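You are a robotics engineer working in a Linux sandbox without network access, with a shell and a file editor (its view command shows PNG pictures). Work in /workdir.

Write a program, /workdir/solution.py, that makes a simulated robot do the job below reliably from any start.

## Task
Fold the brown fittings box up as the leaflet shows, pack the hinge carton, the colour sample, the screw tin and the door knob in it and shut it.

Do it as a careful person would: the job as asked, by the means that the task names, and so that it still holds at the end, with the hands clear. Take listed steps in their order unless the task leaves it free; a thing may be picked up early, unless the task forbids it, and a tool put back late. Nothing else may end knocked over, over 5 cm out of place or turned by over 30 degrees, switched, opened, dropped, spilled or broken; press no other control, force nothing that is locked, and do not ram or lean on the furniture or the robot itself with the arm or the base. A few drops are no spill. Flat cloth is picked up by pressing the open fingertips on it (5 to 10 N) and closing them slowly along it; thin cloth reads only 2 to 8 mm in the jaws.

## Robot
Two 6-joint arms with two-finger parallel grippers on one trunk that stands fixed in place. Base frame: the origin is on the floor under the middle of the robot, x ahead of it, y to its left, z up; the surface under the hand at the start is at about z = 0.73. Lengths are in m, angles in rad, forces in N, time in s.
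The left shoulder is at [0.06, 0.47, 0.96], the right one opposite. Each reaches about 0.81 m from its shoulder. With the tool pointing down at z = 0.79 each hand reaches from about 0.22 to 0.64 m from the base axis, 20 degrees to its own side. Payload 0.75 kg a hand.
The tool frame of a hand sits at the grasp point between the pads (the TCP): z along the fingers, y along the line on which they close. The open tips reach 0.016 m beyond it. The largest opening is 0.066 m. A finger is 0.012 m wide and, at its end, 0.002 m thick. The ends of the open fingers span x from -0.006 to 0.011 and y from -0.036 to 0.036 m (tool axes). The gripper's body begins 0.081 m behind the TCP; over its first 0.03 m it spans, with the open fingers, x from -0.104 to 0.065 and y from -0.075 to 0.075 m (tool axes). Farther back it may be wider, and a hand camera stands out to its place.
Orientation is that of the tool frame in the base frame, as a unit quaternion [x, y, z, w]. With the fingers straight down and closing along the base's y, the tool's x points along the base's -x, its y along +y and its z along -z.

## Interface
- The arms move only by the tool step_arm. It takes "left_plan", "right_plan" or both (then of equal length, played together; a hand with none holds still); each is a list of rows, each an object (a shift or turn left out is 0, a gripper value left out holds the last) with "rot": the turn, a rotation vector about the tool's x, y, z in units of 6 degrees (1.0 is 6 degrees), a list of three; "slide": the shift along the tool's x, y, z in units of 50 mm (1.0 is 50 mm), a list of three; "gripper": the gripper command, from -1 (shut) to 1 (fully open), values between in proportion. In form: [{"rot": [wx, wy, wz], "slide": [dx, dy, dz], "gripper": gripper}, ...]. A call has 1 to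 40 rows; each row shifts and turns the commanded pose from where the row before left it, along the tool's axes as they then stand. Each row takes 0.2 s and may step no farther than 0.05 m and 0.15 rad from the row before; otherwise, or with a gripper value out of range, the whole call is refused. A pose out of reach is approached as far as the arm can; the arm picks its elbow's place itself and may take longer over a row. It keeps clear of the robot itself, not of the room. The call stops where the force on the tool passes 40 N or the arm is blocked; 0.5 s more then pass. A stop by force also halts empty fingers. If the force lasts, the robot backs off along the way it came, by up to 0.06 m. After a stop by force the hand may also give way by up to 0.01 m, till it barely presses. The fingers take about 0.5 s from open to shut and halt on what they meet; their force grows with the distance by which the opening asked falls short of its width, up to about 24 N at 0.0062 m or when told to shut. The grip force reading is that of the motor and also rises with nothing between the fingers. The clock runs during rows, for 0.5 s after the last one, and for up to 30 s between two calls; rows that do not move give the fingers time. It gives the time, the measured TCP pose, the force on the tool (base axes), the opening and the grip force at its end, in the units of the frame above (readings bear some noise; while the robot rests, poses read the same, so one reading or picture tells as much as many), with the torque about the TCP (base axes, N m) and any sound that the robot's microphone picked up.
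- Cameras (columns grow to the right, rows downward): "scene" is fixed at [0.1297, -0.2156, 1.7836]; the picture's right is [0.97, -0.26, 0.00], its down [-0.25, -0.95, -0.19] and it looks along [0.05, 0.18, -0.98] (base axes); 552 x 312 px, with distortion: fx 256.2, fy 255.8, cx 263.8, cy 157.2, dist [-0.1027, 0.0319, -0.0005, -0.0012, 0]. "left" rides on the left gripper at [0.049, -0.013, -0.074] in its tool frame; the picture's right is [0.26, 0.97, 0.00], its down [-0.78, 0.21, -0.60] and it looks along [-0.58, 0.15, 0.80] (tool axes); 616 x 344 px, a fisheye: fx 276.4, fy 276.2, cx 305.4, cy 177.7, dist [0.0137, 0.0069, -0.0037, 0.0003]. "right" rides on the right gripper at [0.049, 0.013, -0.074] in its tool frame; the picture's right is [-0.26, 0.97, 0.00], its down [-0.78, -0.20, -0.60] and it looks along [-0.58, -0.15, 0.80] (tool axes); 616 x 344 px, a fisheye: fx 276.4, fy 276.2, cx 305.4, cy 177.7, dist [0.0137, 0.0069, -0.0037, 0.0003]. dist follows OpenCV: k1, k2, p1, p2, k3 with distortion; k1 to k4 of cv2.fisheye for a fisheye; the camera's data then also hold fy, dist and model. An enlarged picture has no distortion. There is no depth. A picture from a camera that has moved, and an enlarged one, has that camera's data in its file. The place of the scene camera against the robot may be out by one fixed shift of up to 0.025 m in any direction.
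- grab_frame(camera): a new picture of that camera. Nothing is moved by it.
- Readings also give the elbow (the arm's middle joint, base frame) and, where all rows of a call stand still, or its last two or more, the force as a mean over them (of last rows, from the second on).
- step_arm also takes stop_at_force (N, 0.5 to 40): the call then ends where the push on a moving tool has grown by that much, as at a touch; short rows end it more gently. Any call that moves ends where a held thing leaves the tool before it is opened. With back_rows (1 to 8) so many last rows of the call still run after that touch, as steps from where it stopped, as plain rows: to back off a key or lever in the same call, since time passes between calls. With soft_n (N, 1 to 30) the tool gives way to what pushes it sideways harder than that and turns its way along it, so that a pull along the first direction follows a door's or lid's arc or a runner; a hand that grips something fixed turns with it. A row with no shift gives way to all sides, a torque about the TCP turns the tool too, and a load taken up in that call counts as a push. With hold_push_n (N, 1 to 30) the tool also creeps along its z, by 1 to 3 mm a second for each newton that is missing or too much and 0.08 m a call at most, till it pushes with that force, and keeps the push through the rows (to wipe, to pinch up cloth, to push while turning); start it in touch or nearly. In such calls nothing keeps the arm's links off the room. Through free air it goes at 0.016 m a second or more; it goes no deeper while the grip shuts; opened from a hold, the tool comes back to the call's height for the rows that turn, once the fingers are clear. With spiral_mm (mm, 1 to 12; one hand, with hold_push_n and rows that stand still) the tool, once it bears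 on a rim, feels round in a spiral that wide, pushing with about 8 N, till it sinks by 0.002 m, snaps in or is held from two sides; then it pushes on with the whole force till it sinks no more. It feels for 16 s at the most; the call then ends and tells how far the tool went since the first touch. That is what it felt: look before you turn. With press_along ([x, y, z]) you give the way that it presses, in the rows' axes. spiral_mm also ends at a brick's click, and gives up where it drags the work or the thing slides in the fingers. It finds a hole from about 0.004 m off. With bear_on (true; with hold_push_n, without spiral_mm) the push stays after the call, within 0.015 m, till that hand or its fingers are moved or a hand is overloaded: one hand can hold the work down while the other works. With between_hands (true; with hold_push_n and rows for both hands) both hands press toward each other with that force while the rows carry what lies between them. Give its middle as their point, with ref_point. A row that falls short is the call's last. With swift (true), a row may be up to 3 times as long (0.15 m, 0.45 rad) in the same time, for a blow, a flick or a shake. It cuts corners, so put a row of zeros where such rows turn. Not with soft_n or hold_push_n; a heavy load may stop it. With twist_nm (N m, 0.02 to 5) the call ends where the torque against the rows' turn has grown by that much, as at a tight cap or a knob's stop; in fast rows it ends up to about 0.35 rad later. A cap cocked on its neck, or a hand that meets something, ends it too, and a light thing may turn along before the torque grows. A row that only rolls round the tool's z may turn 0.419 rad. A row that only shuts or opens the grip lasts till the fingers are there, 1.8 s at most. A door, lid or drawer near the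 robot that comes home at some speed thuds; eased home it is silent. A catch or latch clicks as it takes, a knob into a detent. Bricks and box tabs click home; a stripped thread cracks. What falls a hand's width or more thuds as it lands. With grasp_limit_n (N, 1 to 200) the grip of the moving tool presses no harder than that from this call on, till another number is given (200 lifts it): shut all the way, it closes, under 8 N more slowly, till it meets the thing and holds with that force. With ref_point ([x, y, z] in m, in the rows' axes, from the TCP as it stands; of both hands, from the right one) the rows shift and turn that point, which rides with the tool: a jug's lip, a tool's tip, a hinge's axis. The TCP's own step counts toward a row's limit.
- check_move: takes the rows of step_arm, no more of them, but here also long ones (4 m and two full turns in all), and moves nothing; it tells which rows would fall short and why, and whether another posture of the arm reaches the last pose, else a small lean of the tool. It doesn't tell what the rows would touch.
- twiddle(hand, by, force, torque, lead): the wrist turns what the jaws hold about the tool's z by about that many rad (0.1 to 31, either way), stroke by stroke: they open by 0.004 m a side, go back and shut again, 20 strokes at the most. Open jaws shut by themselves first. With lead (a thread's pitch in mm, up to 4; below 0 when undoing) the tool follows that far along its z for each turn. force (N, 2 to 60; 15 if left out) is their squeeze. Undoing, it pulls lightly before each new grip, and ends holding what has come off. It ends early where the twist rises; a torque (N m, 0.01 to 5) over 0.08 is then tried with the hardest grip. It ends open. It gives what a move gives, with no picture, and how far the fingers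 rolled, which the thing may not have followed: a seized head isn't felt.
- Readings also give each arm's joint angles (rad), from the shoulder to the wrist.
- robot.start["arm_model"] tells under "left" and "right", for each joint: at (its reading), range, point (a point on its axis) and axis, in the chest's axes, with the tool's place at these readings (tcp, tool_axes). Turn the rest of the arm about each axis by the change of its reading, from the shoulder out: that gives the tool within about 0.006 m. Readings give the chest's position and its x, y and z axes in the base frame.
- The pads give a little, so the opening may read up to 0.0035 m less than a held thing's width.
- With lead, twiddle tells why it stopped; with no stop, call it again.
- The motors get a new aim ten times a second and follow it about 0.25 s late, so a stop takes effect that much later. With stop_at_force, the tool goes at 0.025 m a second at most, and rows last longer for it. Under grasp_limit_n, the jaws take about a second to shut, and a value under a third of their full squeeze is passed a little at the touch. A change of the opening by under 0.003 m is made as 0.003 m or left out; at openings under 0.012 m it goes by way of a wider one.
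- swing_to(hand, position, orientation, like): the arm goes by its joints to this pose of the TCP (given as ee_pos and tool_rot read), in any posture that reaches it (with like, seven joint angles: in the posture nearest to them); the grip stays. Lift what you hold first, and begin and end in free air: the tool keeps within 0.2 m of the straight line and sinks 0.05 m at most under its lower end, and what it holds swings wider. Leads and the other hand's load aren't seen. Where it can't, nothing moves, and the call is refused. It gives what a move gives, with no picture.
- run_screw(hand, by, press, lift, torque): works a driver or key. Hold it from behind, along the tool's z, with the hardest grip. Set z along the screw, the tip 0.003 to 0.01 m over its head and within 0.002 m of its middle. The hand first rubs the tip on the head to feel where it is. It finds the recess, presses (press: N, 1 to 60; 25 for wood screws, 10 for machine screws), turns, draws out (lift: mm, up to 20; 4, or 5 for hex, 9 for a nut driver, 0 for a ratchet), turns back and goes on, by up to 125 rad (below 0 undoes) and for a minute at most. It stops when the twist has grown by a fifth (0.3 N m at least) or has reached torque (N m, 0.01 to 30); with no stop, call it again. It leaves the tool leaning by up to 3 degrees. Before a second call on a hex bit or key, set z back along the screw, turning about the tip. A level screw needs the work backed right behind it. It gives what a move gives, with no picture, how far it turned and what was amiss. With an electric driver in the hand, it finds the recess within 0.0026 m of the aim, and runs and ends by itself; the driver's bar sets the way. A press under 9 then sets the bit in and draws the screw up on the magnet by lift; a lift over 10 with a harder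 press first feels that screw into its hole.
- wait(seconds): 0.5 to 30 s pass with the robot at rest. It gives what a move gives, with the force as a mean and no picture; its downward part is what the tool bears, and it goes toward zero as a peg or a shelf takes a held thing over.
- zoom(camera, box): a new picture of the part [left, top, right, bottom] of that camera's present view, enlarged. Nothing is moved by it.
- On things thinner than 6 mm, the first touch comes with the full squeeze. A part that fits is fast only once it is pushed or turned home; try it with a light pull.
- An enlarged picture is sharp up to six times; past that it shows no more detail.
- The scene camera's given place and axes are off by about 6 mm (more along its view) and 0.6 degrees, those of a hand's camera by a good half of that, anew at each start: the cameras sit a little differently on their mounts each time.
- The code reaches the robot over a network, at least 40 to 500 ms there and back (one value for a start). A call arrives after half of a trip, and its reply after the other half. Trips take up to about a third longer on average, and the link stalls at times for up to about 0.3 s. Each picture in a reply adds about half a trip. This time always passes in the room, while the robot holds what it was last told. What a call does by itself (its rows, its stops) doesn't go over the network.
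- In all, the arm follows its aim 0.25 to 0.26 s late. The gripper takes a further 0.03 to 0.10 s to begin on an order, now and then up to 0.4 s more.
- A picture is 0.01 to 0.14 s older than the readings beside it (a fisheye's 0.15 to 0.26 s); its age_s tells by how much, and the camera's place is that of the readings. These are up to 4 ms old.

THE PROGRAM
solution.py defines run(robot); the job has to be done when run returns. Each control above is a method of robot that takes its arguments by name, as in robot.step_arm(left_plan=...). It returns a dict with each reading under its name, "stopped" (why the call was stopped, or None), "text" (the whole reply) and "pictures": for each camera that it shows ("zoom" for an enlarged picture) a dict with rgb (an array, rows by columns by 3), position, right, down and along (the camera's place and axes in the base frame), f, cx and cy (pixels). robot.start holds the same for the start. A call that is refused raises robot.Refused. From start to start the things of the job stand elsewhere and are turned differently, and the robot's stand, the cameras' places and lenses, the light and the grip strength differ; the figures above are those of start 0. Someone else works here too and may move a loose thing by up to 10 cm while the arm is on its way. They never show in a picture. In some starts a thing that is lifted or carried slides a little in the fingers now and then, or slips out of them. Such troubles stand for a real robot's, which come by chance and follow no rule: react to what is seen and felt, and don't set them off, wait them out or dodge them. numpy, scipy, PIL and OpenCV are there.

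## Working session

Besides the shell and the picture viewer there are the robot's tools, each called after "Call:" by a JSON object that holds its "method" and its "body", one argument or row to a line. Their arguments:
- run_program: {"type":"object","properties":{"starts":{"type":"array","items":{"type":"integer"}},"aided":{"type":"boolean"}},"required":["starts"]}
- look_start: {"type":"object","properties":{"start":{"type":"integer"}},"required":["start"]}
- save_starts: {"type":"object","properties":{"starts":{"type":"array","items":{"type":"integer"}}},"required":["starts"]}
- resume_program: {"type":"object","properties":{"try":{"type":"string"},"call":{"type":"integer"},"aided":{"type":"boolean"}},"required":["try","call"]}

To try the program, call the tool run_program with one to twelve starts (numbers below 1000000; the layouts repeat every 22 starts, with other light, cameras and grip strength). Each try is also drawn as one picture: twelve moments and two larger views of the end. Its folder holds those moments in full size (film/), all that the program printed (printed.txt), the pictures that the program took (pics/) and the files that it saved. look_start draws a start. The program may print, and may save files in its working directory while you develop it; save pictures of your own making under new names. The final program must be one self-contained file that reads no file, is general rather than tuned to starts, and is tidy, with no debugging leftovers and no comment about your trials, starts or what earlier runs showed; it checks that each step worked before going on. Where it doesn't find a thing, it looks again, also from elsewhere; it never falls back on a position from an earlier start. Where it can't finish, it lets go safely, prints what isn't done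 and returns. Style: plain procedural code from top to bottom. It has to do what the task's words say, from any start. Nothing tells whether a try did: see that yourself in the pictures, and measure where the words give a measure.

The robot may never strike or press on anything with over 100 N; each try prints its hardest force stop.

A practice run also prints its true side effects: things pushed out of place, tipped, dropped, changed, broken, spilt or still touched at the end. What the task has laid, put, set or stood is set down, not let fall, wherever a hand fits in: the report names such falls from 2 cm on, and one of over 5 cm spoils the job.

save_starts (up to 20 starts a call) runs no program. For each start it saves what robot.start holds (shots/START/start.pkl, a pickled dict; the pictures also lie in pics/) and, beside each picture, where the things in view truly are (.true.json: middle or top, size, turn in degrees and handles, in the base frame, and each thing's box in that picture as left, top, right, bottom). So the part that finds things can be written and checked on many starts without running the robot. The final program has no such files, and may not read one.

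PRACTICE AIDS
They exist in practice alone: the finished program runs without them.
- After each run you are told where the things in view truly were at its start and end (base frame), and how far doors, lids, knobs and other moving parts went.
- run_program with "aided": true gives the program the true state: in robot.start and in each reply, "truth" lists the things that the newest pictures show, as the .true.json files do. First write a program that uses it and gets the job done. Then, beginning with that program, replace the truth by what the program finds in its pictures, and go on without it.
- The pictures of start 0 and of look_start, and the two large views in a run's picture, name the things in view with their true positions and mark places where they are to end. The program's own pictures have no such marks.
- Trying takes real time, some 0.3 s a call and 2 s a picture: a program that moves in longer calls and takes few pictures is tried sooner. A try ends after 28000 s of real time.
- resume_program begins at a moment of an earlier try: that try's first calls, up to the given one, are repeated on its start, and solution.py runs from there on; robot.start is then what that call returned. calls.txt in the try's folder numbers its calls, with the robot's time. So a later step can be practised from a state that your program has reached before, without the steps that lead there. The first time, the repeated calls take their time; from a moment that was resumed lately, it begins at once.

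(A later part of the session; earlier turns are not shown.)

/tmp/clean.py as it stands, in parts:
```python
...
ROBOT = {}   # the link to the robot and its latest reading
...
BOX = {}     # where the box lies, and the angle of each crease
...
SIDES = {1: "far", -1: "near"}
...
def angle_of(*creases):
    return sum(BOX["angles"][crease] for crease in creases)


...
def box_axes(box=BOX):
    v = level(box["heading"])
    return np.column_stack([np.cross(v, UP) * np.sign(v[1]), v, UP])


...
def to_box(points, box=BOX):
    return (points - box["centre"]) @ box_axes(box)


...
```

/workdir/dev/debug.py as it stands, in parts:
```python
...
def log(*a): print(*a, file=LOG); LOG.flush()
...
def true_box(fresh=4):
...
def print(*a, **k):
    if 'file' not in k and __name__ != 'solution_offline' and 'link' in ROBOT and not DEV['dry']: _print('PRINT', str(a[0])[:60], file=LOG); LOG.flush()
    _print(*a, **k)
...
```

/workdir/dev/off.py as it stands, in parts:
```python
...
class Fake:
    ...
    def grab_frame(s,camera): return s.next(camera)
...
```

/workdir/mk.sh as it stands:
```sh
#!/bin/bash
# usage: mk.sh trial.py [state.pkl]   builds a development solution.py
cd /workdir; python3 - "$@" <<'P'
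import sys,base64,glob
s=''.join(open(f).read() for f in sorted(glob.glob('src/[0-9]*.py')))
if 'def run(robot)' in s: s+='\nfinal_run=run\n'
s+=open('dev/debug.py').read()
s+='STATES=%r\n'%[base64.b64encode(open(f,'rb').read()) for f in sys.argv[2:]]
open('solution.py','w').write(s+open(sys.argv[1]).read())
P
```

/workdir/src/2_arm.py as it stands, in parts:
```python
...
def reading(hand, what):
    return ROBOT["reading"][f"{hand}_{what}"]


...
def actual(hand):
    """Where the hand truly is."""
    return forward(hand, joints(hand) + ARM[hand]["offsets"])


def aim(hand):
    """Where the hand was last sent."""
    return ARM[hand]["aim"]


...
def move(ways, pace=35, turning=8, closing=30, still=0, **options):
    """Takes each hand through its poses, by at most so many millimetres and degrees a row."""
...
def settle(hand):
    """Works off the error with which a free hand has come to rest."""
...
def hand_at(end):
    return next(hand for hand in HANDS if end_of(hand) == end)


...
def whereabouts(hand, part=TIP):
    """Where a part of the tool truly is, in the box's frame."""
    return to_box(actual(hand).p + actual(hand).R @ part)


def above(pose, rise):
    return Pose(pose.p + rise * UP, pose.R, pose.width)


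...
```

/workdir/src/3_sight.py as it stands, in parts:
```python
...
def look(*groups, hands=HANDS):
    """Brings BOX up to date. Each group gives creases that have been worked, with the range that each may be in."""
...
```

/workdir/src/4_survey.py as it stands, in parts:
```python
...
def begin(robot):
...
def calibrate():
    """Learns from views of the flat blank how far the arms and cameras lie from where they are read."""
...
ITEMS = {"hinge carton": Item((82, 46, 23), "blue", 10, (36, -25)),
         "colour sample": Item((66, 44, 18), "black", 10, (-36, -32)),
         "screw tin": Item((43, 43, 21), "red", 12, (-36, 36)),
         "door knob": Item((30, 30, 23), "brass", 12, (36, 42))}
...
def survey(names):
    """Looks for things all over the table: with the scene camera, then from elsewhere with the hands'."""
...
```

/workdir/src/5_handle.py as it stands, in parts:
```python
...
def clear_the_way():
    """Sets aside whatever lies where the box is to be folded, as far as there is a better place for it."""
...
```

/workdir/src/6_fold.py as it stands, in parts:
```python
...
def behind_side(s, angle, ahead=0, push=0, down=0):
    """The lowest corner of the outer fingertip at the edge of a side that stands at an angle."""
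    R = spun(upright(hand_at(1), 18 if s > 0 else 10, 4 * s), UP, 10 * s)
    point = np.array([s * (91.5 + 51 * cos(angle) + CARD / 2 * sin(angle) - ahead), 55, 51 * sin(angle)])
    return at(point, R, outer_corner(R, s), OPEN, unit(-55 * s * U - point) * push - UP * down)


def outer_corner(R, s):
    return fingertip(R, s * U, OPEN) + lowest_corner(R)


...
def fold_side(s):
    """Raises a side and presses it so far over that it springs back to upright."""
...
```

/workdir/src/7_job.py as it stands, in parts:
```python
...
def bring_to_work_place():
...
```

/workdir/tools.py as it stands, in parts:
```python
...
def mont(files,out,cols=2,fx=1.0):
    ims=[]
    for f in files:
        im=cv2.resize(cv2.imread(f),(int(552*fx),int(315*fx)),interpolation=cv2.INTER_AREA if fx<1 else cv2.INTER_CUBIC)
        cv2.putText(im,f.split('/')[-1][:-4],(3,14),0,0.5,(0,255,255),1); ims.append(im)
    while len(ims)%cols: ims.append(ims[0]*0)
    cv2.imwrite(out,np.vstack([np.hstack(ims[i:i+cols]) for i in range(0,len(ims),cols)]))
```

View /workdir/view/a.png

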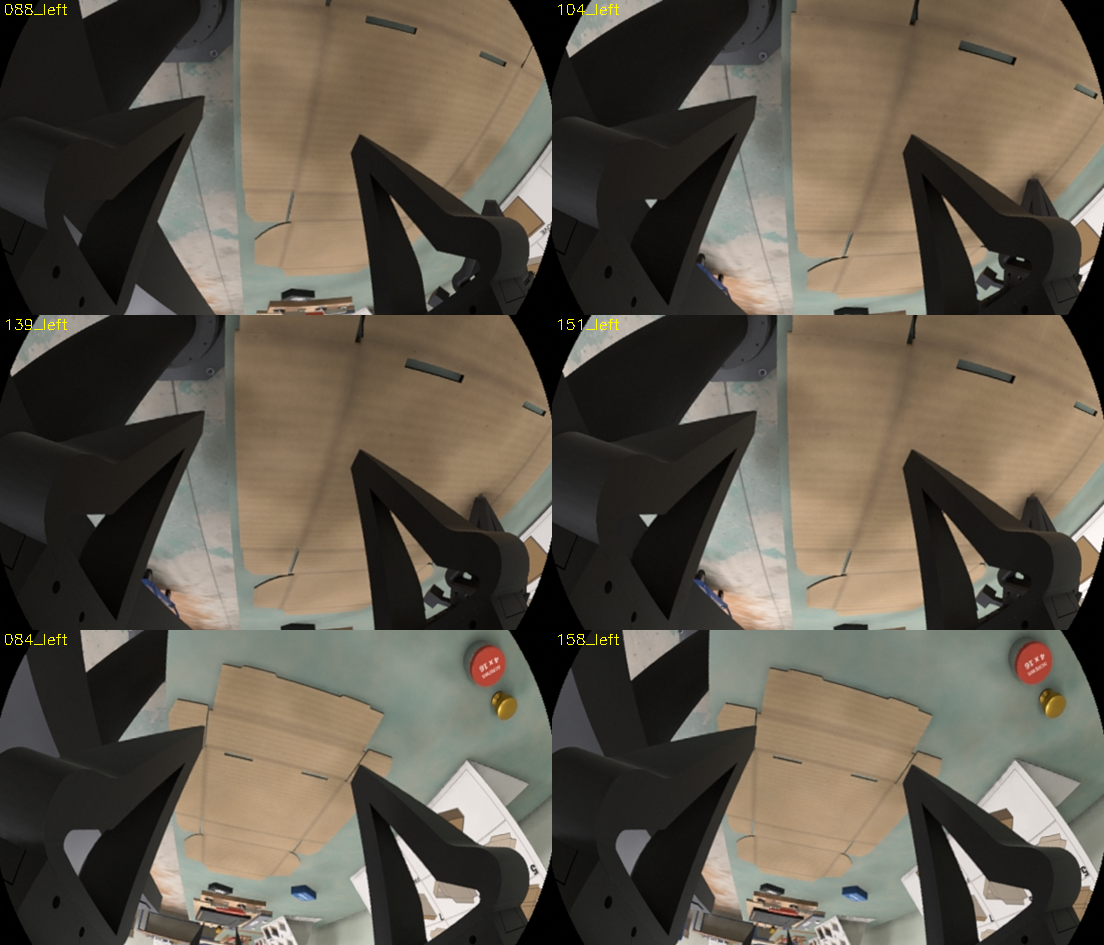

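```bash
cd /workdir; cat > dev/seq.py <<'P'
import sys,glob,os,re
for d in sorted(glob.glob('runs/%s_*'%sys.argv[1])):
    f=sorted(glob.glob(d+'/pics/*.png'),key=lambda s:int(os.path.basename(s).split('_')[0]))
    s=[(int(os.path.basename(x).split('_')[0]),os.path.basename(x).split('_')[1][0]) for x in f]
    g=[]
    for n,c in s:
        if g and n==g[-1][1]+1: g[-1][1]=n; g[-1][2]+=c
        else: g.append([n,n,c])
    print(d[-3:],' '.join({'zlr':'I','zl':'f','zr':'f','l':'.','r':'.','lr':':'}.get(x[2],x[2]) for x in g if x[0]>38).replace(' ',''))
P
python3 dev/seq.py 082; python3 - <<'P'
from tools import *
mont(['runs/082_start126/pics/%s.png'%n for n in ('142_left','156_left','200_left','207_left','232_zoom','236_zoom')]+['runs/082_start121/pics/%s.png'%n for n in ('075_left','089_left','154_zoom')],'view/a.png',3,0.7)
P
```

```text
120 zzz....z....IIIfIIfIz:IIIIIIIIIIIIIIIIIIIIffIIffIIIz.......I...I...I...IIII
121 zzz...zIIIfffffIIIIfIIfIIIIIIIIIIIIIIIIIIIIffIIffIII...I...Iz.......I...IIIzlrzIIIII
122 zzz....Izlrzf.IIfz.ffIIf.IfIIIIIIIIIIIIIIIIIIIz:IIffIIffIIIII...I...I...I...IIII
123 zzz....z....If.Iz.IIfIIIIIIIIIIIIIIIIIIIIIIffIIffIII...I...I...I...IIII
124 zzz....IIIfIIIIfIz:IIIIIIIIIIIIIIIIIIffIIffIII...I...I...I...IIIIII
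125 zzz....z....IIIfIIfIf.IIIIIIIIIIIIIIIIIIIIffIIffIII...I...I...I...IIII
126 zzzz....z....z....z:If.fffffIIIIffIIIIIIIz:IIIIIIIIIIIIffIIfzrzIIfIII...I...I...I...IIII
127 zzz....z....IIIfIIfIIIIIIIIIIIIIIIIIIIIffIIIIffIII...I...I...I...IIII
128 zzz....IIIfffIIfIIIIIIIIIIIIIIIIIIIIffIIffIII..zz...I...Iz...zz.......I...IIII
129 zzz....IIIfffffIIIIIIfIIfIIIIIIIIIIIIIIIIIIIIIIffIIffIII...I...I...I...IIII
130 zzz.z....z....z....IIIffffIIfIIf.IIIIIIIIIIIIIIIIIIIffIIffIII...I...I...I...IIII
131 zzzzz....z....z....IIIIIffIIffIIIIIIIIIIIIIIIIIIIIffIIffIII...I..zzz........
```

View /workdir/view/a.png

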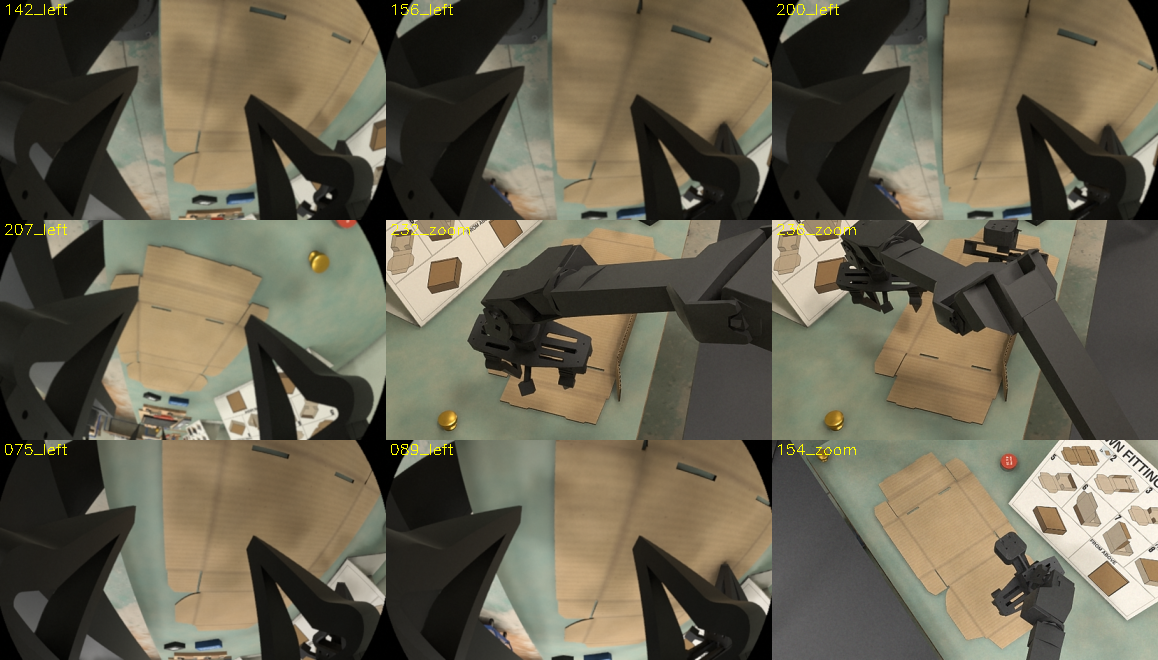

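```bash
cd /workdir; cat > dev/t6.py <<'P'
def get_under(s):
    name, hand = f"{SIDES[s]} side", hand_at(1)
    def tip(tag):
        part = outer_corner(aim(hand).R, s); p = whereabouts(hand, part)
        ROBOT['link'].grab_frame(camera='scene'); t = true_box(0) or true_box(); q = to_box(actual(hand).p + actual(hand).R @ part, {**BOX, 'centre': t['centre'], 'heading': t['heading']})
        log('   ', tag, 'gap %.1f z %.1f' % (s * p[0] - 142.5, p[2]), 'truegap %.1f' % (s * q[0] - 142.5), 'F', (box_axes().T @ reading(hand, 'wrist_force')).round(), 'side', t['angles'].get(name), 'boxx %.0f' % t['centre'][0])
    for down in (4, 4, 6):
        move({hand: [above(behind_side(s, 0, -7), 8)]}, pace=15)
        settle(hand)
        move({hand: [behind_side(s, 0, -7, 0, 4)]}, pace=4, still=1)
        table = whereabouts(hand, outer_corner(aim(hand).R, s))[2]; tip('down')
        bent = angle_of(name)
        if bent > 9:
            move({hand: [above(behind_side(s, 0, -7), 3), above(behind_side(s, bent), -3 * bent ** 0.5)]}, pace=10)
            return table
        move({hand: [behind_side(s, 0, 0, push, down) for push in (4, 4, 9, 9, 9, 14, 14)]}, pace=3, still=1); tip('push')
        move({hand: [behind_side(s, 0, 0, 14, 10)]}, still=1); tip('down10')
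        move({hand: [behind_side(s, angle, 0, push, down) for angle, push, down in (
            (0, 14, 5), (4, 14, 2), (12, 14, 1), (20, 14, 2), (30, 14, 3), (48, 12, 4))]}, pace=2.5, still=10); tip('up')
        move({hand: [behind_side(s, 48, -8), behind_side(s, 25, -16)]}, pace=10, still=2)
        look({name: (0, 50)})
    raise RuntimeError(f"the {name} does not come up")
def trial(robot):
    begin(robot); calibrate(); survey(ITEMS); clear_the_way(); bring_to_work_place()
    fold_side(-1)
P
./mk.sh dev/t6.py
```

```text
(no output)
```

Call:
{"method": "run_program", "body": {
  "starts": [121,128,130,129],
  "aided": true
}}

```text
start 121: the program ran to its end; ended at 164 s after 113 calls; force stops 0; side effects: kit box is still touched; picture: runs/083_start121/film.png
truly, at the start (base frame, m): brown fittings box middle [0.319, -0.029, 0.731], turned 179.0 degrees; hinge carton middle [0.384, -0.436, 0.741], turned -152.0 degrees; brown fittings box inside top [0.319, -0.031, 0.733], turned 179.0 degrees; colour sample middle [0.27, -0.468, 0.739], turned 53.0 degrees; screw tin middle [0.638, 0.087, 0.74], turned -122.0 degrees; door knob middle [0.301, 0.352, 0.741], turned -16.0 degrees; brown fittings box lid middle [0.316, -0.249, 0.731], turned to 0.0 degrees (shut 90.0, open 0.0); brown fittings box left lid wing middle [0.423, -0.253, 0.731], turned to 0.0 degrees (shut 90.0, open 0.0); brown fittings box back wall middle [0.317, -0.142, 0.731], turned to -0.0 degrees (shut 90.0, open 0.0); brown fittings box left back ear middle [0.434, -0.142, 0.731], turned to 0.0 degrees (shut 90.0, open 0.0); brown fittings box lid flap middle [0.315, -0.351, 0.731], turned to 0.0 degrees (shut 90.0, open 0.0); brown fittings box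 right lid wing middle [0.209, -0.251, 0.731], turned to 0.0 degrees (shut 90.0, open 0.0); brown fittings box right back ear middle [0.2, -0.14, 0.731], turned to 0.0 degrees (shut 90.0, open 0.0); brown fittings box front wall middle [0.32, 0.083, 0.731], turned to -0.0 degrees (shut 90.0, open 0.0); brown fittings box wall top middle [0.32, 0.112, 0.731], turned to -0.0 degrees (shut 90.0, open 0.0); brown fittings box left side middle [0.436, -0.031, 0.731], turned to 0.0 degrees (shut 90.0, open 0.0)
truly, at the end (base frame, m): brown fittings box middle [0.408, 0.029, 0.731], turned 178.0 degrees; hinge carton middle [0.384, -0.436, 0.741], turned -152.0 degrees; brown fittings box inside top [0.408, 0.028, 0.733], turned 178.0 degrees; colour sample middle [0.27, -0.468, 0.739], turned 53.0 degrees; screw tin middle [0.638, 0.087, 0.74], turned -122.0 degrees; door knob middle [0.546, 0.347, 0.741], turned -56.0 degrees; brown fittings box right side middle [0.293, 0.034, 0.742], turned to 23.3 degrees (shut 90.0, open 0.0); brown fittings box left side middle [0.526, 0.025, 0.732], turned to 0.1 degrees (shut 90.0, open 0.0); brown fittings box right front ear middle [0.298, 0.146, 0.742], turned to 0.0 degrees (shut 90.0, open 0.0); brown fittings box back wall middle [0.404, -0.083, 0.731], turned to 0.0 degrees (shut 90.0, open 0.0); brown fittings box left back ear middle [0.521, -0.087, 0.732], turned to 0.0 degrees (shut 90.0, open 0.0); brown fittings box front wall middle [0.413, 0.141, 0.732], turned to 0.0 degrees (shut 90.0, open 0.0); brown fittings box left front ear middle [0.53, 0.137, 0.732], turned to 0.0 degrees (shut 90.0, open 0.0); brown fittings box wall top middle [0.414, 0.17, 0.732], turned to -0.0 degrees (shut 90.0, open 0.0); brown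 fittings box right back ear middle [0.289, -0.078, 0.742], turned to 0.0 degrees (shut 90.0, open 0.0); brown fittings box inner wall middle [0.415, 0.199, 0.732], turned to -0.0 degrees (shut 90.0, open 0.0)
truly, parts that move: brown fittings box lid turns from 90 (shut) to 0 (open) degrees: 0 at the start, 0 to 0 on the way, 0 at the end; brown fittings box left lid wing turns from 90 (shut) to 0 (open) degrees: 0 at the start, 0 to 0.1 on the way, 0.1 at the end; brown fittings box back wall turns from 90 (shut) to 0 (open) degrees: -0 at the start, -0 to -0 on the way, 0 at the end; brown fittings box left back ear turns from 90 (shut) to 0 (open) degrees: 0 at the start, 0 to 0 on the way, 0 at the end; brown fittings box lid flap turns from 90 (shut) to 0 (open) degrees: 0 at the start, 0 to 0 on the way, 0 at the end; brown fittings box right lid wing turns from 90 (shut) to 0 (open) degrees: 0 at the start, 0 to 0.1 on the way, 0.1 at the end; brown fittings box right back ear turns from 90 (shut) to 0 (open) degrees: 0 at the start, 0 to 0 on the way, 0 at the end; brown fittings box front wall turns from 90 (shut) to 0 (open) degrees: -0 at the start, -0 to 0.1 on the way, 0 at the end

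start 128: the program ran to its end; ended at 181 s after 111 calls; force stops 0; side effects: none; picture: runs/083_start128/film.png
truly, at the start (base frame, m): brown fittings box middle [0.389, -0.012, 0.731], turned -178.0 degrees; hinge carton middle [0.282, -0.553, 0.741], turned 124.0 degrees; brown fittings box inside top [0.389, -0.014, 0.733], turned -178.0 degrees; colour sample middle [0.344, -0.447, 0.739], turned 98.0 degrees; screw tin middle [0.621, 0.158, 0.74], turned -161.0 degrees; door knob middle [0.352, 0.238, 0.741], turned -169.0 degrees; brown fittings box front wall middle [0.386, 0.1, 0.731], turned to -0.0 degrees (shut 90.0, open 0.0); brown fittings box wall top middle [0.385, 0.129, 0.731], turned to -0.0 degrees (shut 90.0, open 0.0); brown fittings box right front ear middle [0.269, 0.097, 0.731], turned to -0.0 degrees (shut 90.0, open 0.0); brown fittings box right side middle [0.272, -0.016, 0.731], turned to 0.0 degrees (shut 90.0, open 0.0); brown fittings box inner wall middle [0.384, 0.157, 0.731], turned to -0.0 degrees (shut 90.0, open 0.0); brown fittings box lid flap middle [0.399, -0.334, 0.731], turned to 0.0 degrees (shut 90.0, open 0.0); brown fittings box left front ear middle [0.503, 0.104, 0.731], turned to -0.0 degrees (shut 90.0, open 0.0); brown fittings box left side middle [0.506, -0.008, 0.731], turned to 0.0 degrees (shut 90.0, open 0.0); brown fittings box back wall middle [0.393, -0.124, 0.731], turned to -0.0 degrees (shut 90.0, open 0.0); brown fittings box right back ear middle [0.276, -0.127, 0.731], turned to 0.0 degrees (shut 90.0, open 0.0)
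truly, at the end (base frame, m): brown fittings box middle [0.397, 0.038, 0.732], turned -179.0 degrees; hinge carton middle [0.282, -0.553, 0.741], turned 124.0 degrees; brown fittings box inside top [0.397, 0.037, 0.733], turned -179.0 degrees; colour sample middle [0.344, -0.447, 0.739], turned 98.0 degrees; screw tin middle [0.621, 0.158, 0.74], turned -161.0 degrees; door knob middle [0.55, 0.285, 0.741], turned 171.0 degrees; brown fittings box left side middle [0.514, 0.041, 0.732], turned to 0.0 degrees (shut 90.0, open 0.0); brown fittings box right side middle [0.305, 0.036, 0.757], turned to 88.9 degrees (shut 90.0, open 0.0); brown fittings box right front ear middle [0.292, 0.146, 0.757], turned to -21.3 degrees (shut 90.0, open 0.0); brown fittings box back wall middle [0.4, -0.074, 0.731], turned to -0.0 degrees (shut 90.0, open 0.0); brown fittings box front wall middle [0.394, 0.151, 0.732], turned to 0.0 degrees (shut 90.0, open 0.0); brown fittings box left front ear middle [0.511, 0.154, 0.732], turned to 0.0 degrees (shut 90.0, open 0.0); brown fittings box wall top middle [0.394, 0.179, 0.732], turned to -0.0 degrees (shut 90.0, open 0.0); brown fittings box inner wall middle [0.393, 0.208, 0.732], turned to -0.0 degrees (shut 90.0, open 0.0); brown fittings box right back ear middle [0.297, -0.074, 0.757], turned to -21.3 degrees (shut 90.0, open 0.0); brown fittings box lid middle [0.402, -0.181, 0.731], turned to -0.0 degrees (shut 90.0, open 0.0)
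truly, parts that move: brown fittings box front wall turns from 90 (shut) to 0 (open) degrees: -0 at the start, -0 to -0 on the way, 0 at the end; brown fittings box wall top turns from 90 (shut) to 0 (open) degrees: -0 at the start, -0 to -0 on the way, -0 at the end; brown fittings box right front ear turns from 90 (shut) to 0 (open) degrees: -0 at the start, -41.3 to -0 on the way, -21.3 at the end; brown fittings box right side turns from 90 (shut) to 0 (open) degrees: 0 at the start, 0 to 150 on the way, 88.9 at the end; brown fittings box inner wall turns from 90 (shut) to 0 (open) degrees: -0 at the start, -0 to -0 on the way, -0 at the end; brown fittings box lid flap turns from 90 (shut) to 0 (open) degrees: 0 at the start, 0 to 0 on the way, 0 at the end; brown fittings box left front ear turns from 90 (shut) to 0 (open) degrees: -0 at the start, -0 to 0.1 on the way, 0 at the end; brown fittings box left side turns from 90 (shut) to 0 (open) degrees: 0 at the start, 0 to 0 on the way, 0 at the end

start 130: the program ran to its end; ended at 329 s after 176 calls; force stops 0; side effects: none; picture: runs/083_start130/film.png
truly, at the start (base frame, m): brown fittings box middle [0.449, 0.007, 0.731], turned -163.0 degrees; hinge carton middle [0.446, -0.473, 0.741], turned 98.0 degrees; brown fittings box inside top [0.449, 0.006, 0.733], turned -163.0 degrees; colour sample middle [0.29, -0.23, 0.739], turned 146.0 degrees; screw tin middle [0.32, 0.297, 0.74], turned -141.0 degrees; door knob middle [0.407, 0.303, 0.741], turned 1.0 degrees; brown fittings box right back ear middle [0.369, -0.134, 0.731], turned to 0.0 degrees (shut 90.0, open 0.0); brown fittings box right front ear middle [0.304, 0.08, 0.731], turned to -0.0 degrees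 (shut 90.0, open 0.0); brown fittings box right side middle [0.337, -0.027, 0.731], turned to 0.0 degrees (shut 90.0, open 0.0); brown fittings box front wall middle [0.416, 0.115, 0.731], turned to -0.0 degrees (shut 90.0, open 0.0); brown fittings box right lid wing middle [0.412, -0.237, 0.731], turned to 0.0 degrees (shut 90.0, open 0.0); brown fittings box wall top middle [0.407, 0.142, 0.731], turned to -0.0 degrees (shut 90.0, open 0.0); brown fittings box inner wall middle [0.399, 0.169, 0.731], turned to -0.0 degrees (shut 90.0, open 0.0); brown fittings box back wall middle [0.482, -0.1, 0.731], turned to -0.0 degrees (shut 90.0, open 0.0); brown fittings box lid middle [0.513, -0.202, 0.731], turned to 0.0 degrees (shut 90.0, open 0.0); brown fittings box left front ear middle [0.528, 0.149, 0.731], turned to -0.0 degrees (shut 90.0, open 0.0)
truly, at the end (base frame, m): brown fittings box middle [0.391, 0.034, 0.732], turned -174.0 degrees; hinge carton middle [0.446, -0.473, 0.741], turned 98.0 degrees; brown fittings box inside top [0.391, 0.032, 0.733], turned -174.0 degrees; colour sample middle [0.248, -0.303, 0.739], turned -149.0 degrees; screw tin middle [0.549, 0.317, 0.74], turned -161.0 degrees; door knob middle [0.558, 0.239, 0.741], turned -37.0 degrees; brown fittings box left side middle [0.508, 0.046, 0.732], turned to 0.0 degrees (shut 90.0, open 0.0); brown fittings box right front ear middle [0.274, 0.131, 0.758], turned to -32.3 degrees (shut 90.0, open 0.0); brown fittings box right side middle [0.301, 0.025, 0.757], turned to 91.8 degrees (shut 90.0, open 0.0); brown fittings box back wall middle [0.403, -0.078, 0.731], turned to -0.0 degrees (shut 90.0, open 0.0); brown fittings box left back ear middle [0.519, -0.065, 0.732], turned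 to 0.0 degrees (shut 90.0, open 0.0); brown fittings box front wall middle [0.38, 0.146, 0.732], turned to 0.0 degrees (shut 90.0, open 0.0); brown fittings box left front ear middle [0.496, 0.158, 0.732], turned to 0.0 degrees (shut 90.0, open 0.0); brown fittings box wall top middle [0.377, 0.174, 0.732], turned to -0.0 degrees (shut 90.0, open 0.0); brown fittings box inner wall middle [0.374, 0.203, 0.732], turned to -0.0 degrees (shut 90.0, open 0.0); brown fittings box right back ear middle [0.297, -0.084, 0.757], turned to -32.3 degrees (shut 90.0, open 0.0)
truly, parts that move: brown fittings box right back ear turns from 90 (shut) to 0 (open) degrees: 0 at the start, -61.4 to 0 on the way, -32.3 at the end; brown fittings box right front ear turns from 90 (shut) to 0 (open) degrees: -0 at the start, -61.5 to -0 on the way, -32.3 at the end; brown fittings box right side turns from 90 (shut) to 0 (open) degrees: 0 at the start, 0 to 155.2 on the way, 91.8 at the end; brown fittings box front wall turns from 90 (shut) to 0 (open) degrees: -0 at the start, -0 to -0 on the way, 0 at the end; brown fittings box right lid wing turns from 90 (shut) to 0 (open) degrees: 0 at the start, 0 to 0 on the way, 0 at the end; brown fittings box wall top turns from 90 (shut) to 0 (open) degrees: -0 at the start, -0 to -0 on the way, -0 at the end; brown fittings box inner wall turns from 90 (shut) to 0 (open) degrees: -0 at the start, -0 to -0 on the way, -0 at the end; brown fittings box back wall turns from 90 (shut) to 0 (open) degrees: -0 at the start, -0 to -0 on the way, -0 at the end
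the colour sample is not where it was; looking again

start 129: the program ran to its end; ended at 180 s after 111 calls; force stops 0; side effects: none; picture: runs/083_start129/film.png
truly, at the start (base frame, m): brown fittings box middle [0.435, 0.098, 0.731], turned -175.0 degrees; hinge carton middle [0.612, -0.325, 0.741], turned 136.0 degrees; brown fittings box inside top [0.436, 0.097, 0.733], turned -175.0 degrees; colour sample middle [0.377, -0.427, 0.739], turned -26.0 degrees; screw tin middle [0.292, 0.348, 0.74], turned -79.0 degrees; door knob middle [0.602, 0.325, 0.741], turned 171.0 degrees; brown fittings box right lid wing middle [0.35, -0.133, 0.731], turned to 0.0 degrees (shut 90.0, open 0.0); brown fittings box lid middle [0.456, -0.12, 0.731], turned to 0.0 degrees (shut 90.0, open 0.0); brown fittings box lid flap middle [0.466, -0.222, 0.731], turned to 0.0 degrees (shut 90.0, open 0.0); brown fittings box right back ear middle [0.329, -0.024, 0.731], turned to 0.0 degrees (shut 90.0, open 0.0); brown fittings box back wall middle [0.446, -0.014, 0.731], turned to -0.0 degrees (shut 90.0, open 0.0); brown fittings box left lid wing middle [0.563, -0.113, 0.731], turned to 0.0 degrees (shut 90.0, open 0.0); brown fittings box right front ear middle [0.308, 0.199, 0.731], turned to -0.0 degrees (shut 90.0, open 0.0); brown fittings box right side middle [0.319, 0.087, 0.731], turned to 0.0 degrees (shut 90.0, open 0.0); brown fittings box left back ear middle [0.562, -0.002, 0.731], turned to 0.0 degrees (shut 90.0, open 0.0); brown fittings box front wall middle [0.425, 0.21, 0.731], turned to -0.0 degrees (shut 90.0, open 0.0)
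truly, at the end (base frame, m): brown fittings box middle [0.402, 0.038, 0.732], turned 179.0 degrees; hinge carton middle [0.612, -0.325, 0.741], turned 136.0 degrees; brown fittings box inside top [0.402, 0.036, 0.733], turned 179.0 degrees; colour sample middle [0.377, -0.427, 0.739], turned -26.0 degrees; screw tin middle [0.54, 0.346, 0.74], turned -119.0 degrees; door knob middle [0.602, 0.325, 0.741], turned 171.0 degrees; brown fittings box left side middle [0.519, 0.036, 0.732], turned to 0.0 degrees (shut 90.0, open 0.0); brown fittings box right side middle [0.31, 0.039, 0.757], turned to 89.0 degrees (shut 90.0, open 0.0); brown fittings box right front ear middle [0.302, 0.151, 0.757], turned to -19.1 degrees (shut 90.0, open 0.0); brown fittings box back wall middle [0.4, -0.074, 0.731], turned to -0.0 degrees (shut 90.0, open 0.0); brown fittings box left back ear middle [0.517, -0.076, 0.732], turned to 0.0 degrees (shut 90.0, open 0.0); brown fittings box front wall middle [0.404, 0.15, 0.732], turned to 0.0 degrees (shut 90.0, open 0.0); brown fittings box left front ear middle [0.521, 0.149, 0.732], turned to 0.0 degrees (shut 90.0, open 0.0); brown fittings box wall top middle [0.404, 0.179, 0.732], turned to -0.0 degrees (shut 90.0, open 0.0); brown fittings box inner wall middle [0.405, 0.208, 0.732], turned to -0.0 degrees (shut 90.0, open 0.0); brown fittings box right back ear middle [0.299, -0.071, 0.757], turned to -19.1 degrees (shut 90.0, open 0.0)
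truly, parts that move: brown fittings box right lid wing turns from 90 (shut) to 0 (open) degrees: 0 at the start, 0 to 0.1 on the way, 0.1 at the end; brown fittings box lid turns from 90 (shut) to 0 (open) degrees: 0 at the start, 0 to 0 on the way, 0 at the end; brown fittings box lid flap turns from 90 (shut) to 0 (open) degrees: 0 at the start, 0 to 0 on the way, 0 at the end; brown fittings box right back ear turns from 90 (shut) to 0 (open) degrees: 0 at the start, -38.8 to 0 on the way, -19.1 at the end; brown fittings box back wall turns from 90 (shut) to 0 (open) degrees: -0 at the start, -0 to -0 on the way, -0 at the end; brown fittings box left lid wing turns from 90 (shut) to 0 (open) degrees: 0 at the start, 0 to 0.1 on the way, 0.1 at the end; brown fittings box right front ear turns from 90 (shut) to 0 (open) degrees: -0 at the start, -38.9 to -0 on the way, -19.1 at the end; brown fittings box right side turns from 90 (shut) to 0 (open) degrees: 0 at the start, 0 to 149.2 on the way, 89 at the end
```

```bash
cd /workdir; for d in runs/083_*; do echo $d; sed -n '/>> fold_side/,$p' $d/log.txt | grep -v "^  File\|^    [a-z]*(\|Traceback" | cut -c1-130; done
```

```text
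runs/083_start121
>> fold_side_-1 call 70 t110
#74 t114 look box 393 34 89.6 err -8.3 -2.9 -0.4 
    down gap 6.7 z -0.7 truegap 13.6 F [-2.  4.  7.] side 0.0 boxx 400
    push gap -2.2 z -0.8 truegap 7.7 F [-10.   4.  -1.] side 0.0 boxx 402
    down10 gap -5.7 z -0.8 truegap 6.2 F [-9.  1.  4.] side 0.0 boxx 404
    up gap -40.1 z 36.6 truegap -28.1 F [0. 3. 0.] side 0.1 boxx 404
#88 t133 look box 397 31 88.4 err -7.2 -1.1 -0.6 ns=0(0.1)
    down gap 6.6 z -1.2 truegap 13.1 F [-1.  5. 15.] side 0.1 boxx 404
    push gap -2.6 z -0.8 truegap 6.0 F [-11.   3.  -1.] side 0.0 boxx 405
    down10 gap -2.5 z -1.1 truegap 7.1 F [-10.  -1.  11.] side -0.0 boxx 406
    up gap -37.9 z 36.5 truegap -27.3 F [-2.  2. -1.] side 3.8 boxx 407
#101 t149 look box 399 31 87.7 err -8.0 0.7 -0.3 ns=5(3.8)
    down gap 6.4 z -0.7 truegap 14.2 F [-5.  8. 10.] side 3.8 boxx 407
    push gap -2.2 z -0.9 truegap 6.5 F [-11.   2.   5.] side 3.8 boxx 408
    down10 gap -3.1 z -1.0 truegap 5.7 F [-14.   5.  11.] side 3.8 boxx 408
    up gap -19.0 z 34.1 truegap -10.1 F [-8.  2.  0.] side 49.3 boxx 408
#113 t164 look box 401 29 87.6 err -7.4 0.2 -0.4 ns=26(23.3)
    try: trial(robot if DEV['dry'] else Link(robot))
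         ~~~~~^^^^^^^^^^^^^^^^^^^^^^^^^^^^^^^^^^^^^^
    fold_side(-1)
    ~~~~~~~~~^^^^
    return f(*a, **k)
    table = get_under(s)
    raise RuntimeError(f"the {name} does not come up")
RuntimeError: the near side does not come up

END t164 calls 113 cpu 11
runs/083_start128
>> fold_side_-1 call 66 t108
#70 t112 look box 393 38 91.8 err 0.2 -1.4 -0.2 
    down gap 6.8 z -0.5 truegap 7.5 F [-1.  3. 11.] side 0.0 boxx 394
    push gap -3.9 z 0.4 truegap -2.3 F [-11.   1.   1.] side -0.0 boxx 395
    down10 gap -3.9 z -0.1 truegap -2.3 F [-10.   2.   6.] side -0.0 boxx 395
    up gap -38.9 z 38.3 truegap -37.3 F [-2.  1. -0.] side 0.2 boxx 395
#84 t132 look box 397 37 91.3 err 2.3 -3.5 -0.7 ns=4(0.2)
    down gap 6.4 z -0.7 truegap 3.5 F [-2.  4.  9.] side 0.2 boxx 395
    push gap -0.3 z 0.1 truegap -2.3 F [-12.   4.   3.] side 0.2 boxx 396
    down10 gap -1.1 z 0.0 truegap -3.0 F [-14.   7.   7.] side 0.2 boxx 396
    up gap -15.8 z 35.5 truegap -16.7 F [-8. -2.  0.] side 45.0 boxx 397
#96 t148 look box 399 36 91.0 err 2.2 -2.4 -1.0 ns=20(20.5)
    down gap 7.4 z -0.2 truegap 4.2 F [-2.  4. 10.] side 20.5 boxx 397
END t181 calls 111 cpu 11
runs/083_start129
>> fold_side_-1 call 68 t110
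#72 t114 look box 400 39 90.8 err 1.8 -1.9 -0.2 
    down gap 8.0 z -0.7 truegap 6.0 F [-3.  5. 14.] side 0.0 boxx 398
    push gap 7.3 z -0.6 truegap 5.3 F [-17.   8.   6.] side 0.0 boxx 398
    down10 gap 7.3 z -0.6 truegap 5.3 F [-18.  11.  15.] side 0.0 boxx 398
    up gap -36.3 z 35.2 truegap -38.3 F [-0.  1. -2.] side 0.0 boxx 398
#87 t135 look box 400 38 90.7 err 1.7 -3.0 -0.3 ns=1(0.0)
    down gap 6.8 z 0.7 truegap 4.9 F [-2.  5. 13.] side 0.0 boxx 398
    push gap -3.8 z 1.0 truegap -1.9 F [-12.   4.   1.] side 0.0 boxx 401
    down10 gap -4.3 z 1.0 truegap -2.4 F [-10.   4.  10.] side -0.0 boxx 401
    up gap -39.7 z 35.7 truegap -35.6 F [ 2. -3. -1.] side 9.0 boxx 402
#99 t150 look box 403 36 89.4 err 1.7 -2.2 0.4 ns=15(9.0)
    down gap 7.1 z 0.8 truegap 5.7 F [-4.  7. 16.] side 9.0 boxx 401
END t180 calls 111 cpu 11
runs/083_start130
>> fold_side_-1 call 126 t241
#130 t246 look box 391 34 96.4 err 3.7 -0.2 -0.6 
    down gap 7.9 z -0.9 truegap 4.8 F [-3.  6. 12.] side 0.0 boxx 388
    push gap -3.3 z -0.6 truegap -5.4 F [-9.  1. -0.] side 0.0 boxx 389
    down10 gap -3.5 z -1.1 truegap -5.6 F [-10.   2.   5.] side -0.0 boxx 389
    up gap -40.6 z 34.8 truegap -42.9 F [ 0. -1. -1.] side 1.7 boxx 389
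#145 t270 look box 394 35 95.8 err 4.9 1.1 -1.2 ns=0(1.7)
    down gap 6.6 z -1.2 truegap 0.4 F [-2.  5. 10.] side 1.7 boxx 389
    push gap -0.9 z -1.1 truegap -5.1 F [-11.   3.  -0.] side 1.8 boxx 390
    down10 gap -1.3 z -1.1 truegap -5.5 F [-11.   2.   4.] side 1.7 boxx 390
    up gap -15.3 z 33.7 truegap -18.5 F [-8.  0.  0.] side 44.8 boxx 391
#157 t288 look box 395 35 95.6 err 4.3 0.6 -0.4 ns=21(20.8)
    down gap 9.7 z -1.5 truegap 4.9 F [-1.  4. 13.] side 20.8 boxx 391
END t329 calls 176 cpu 17
```

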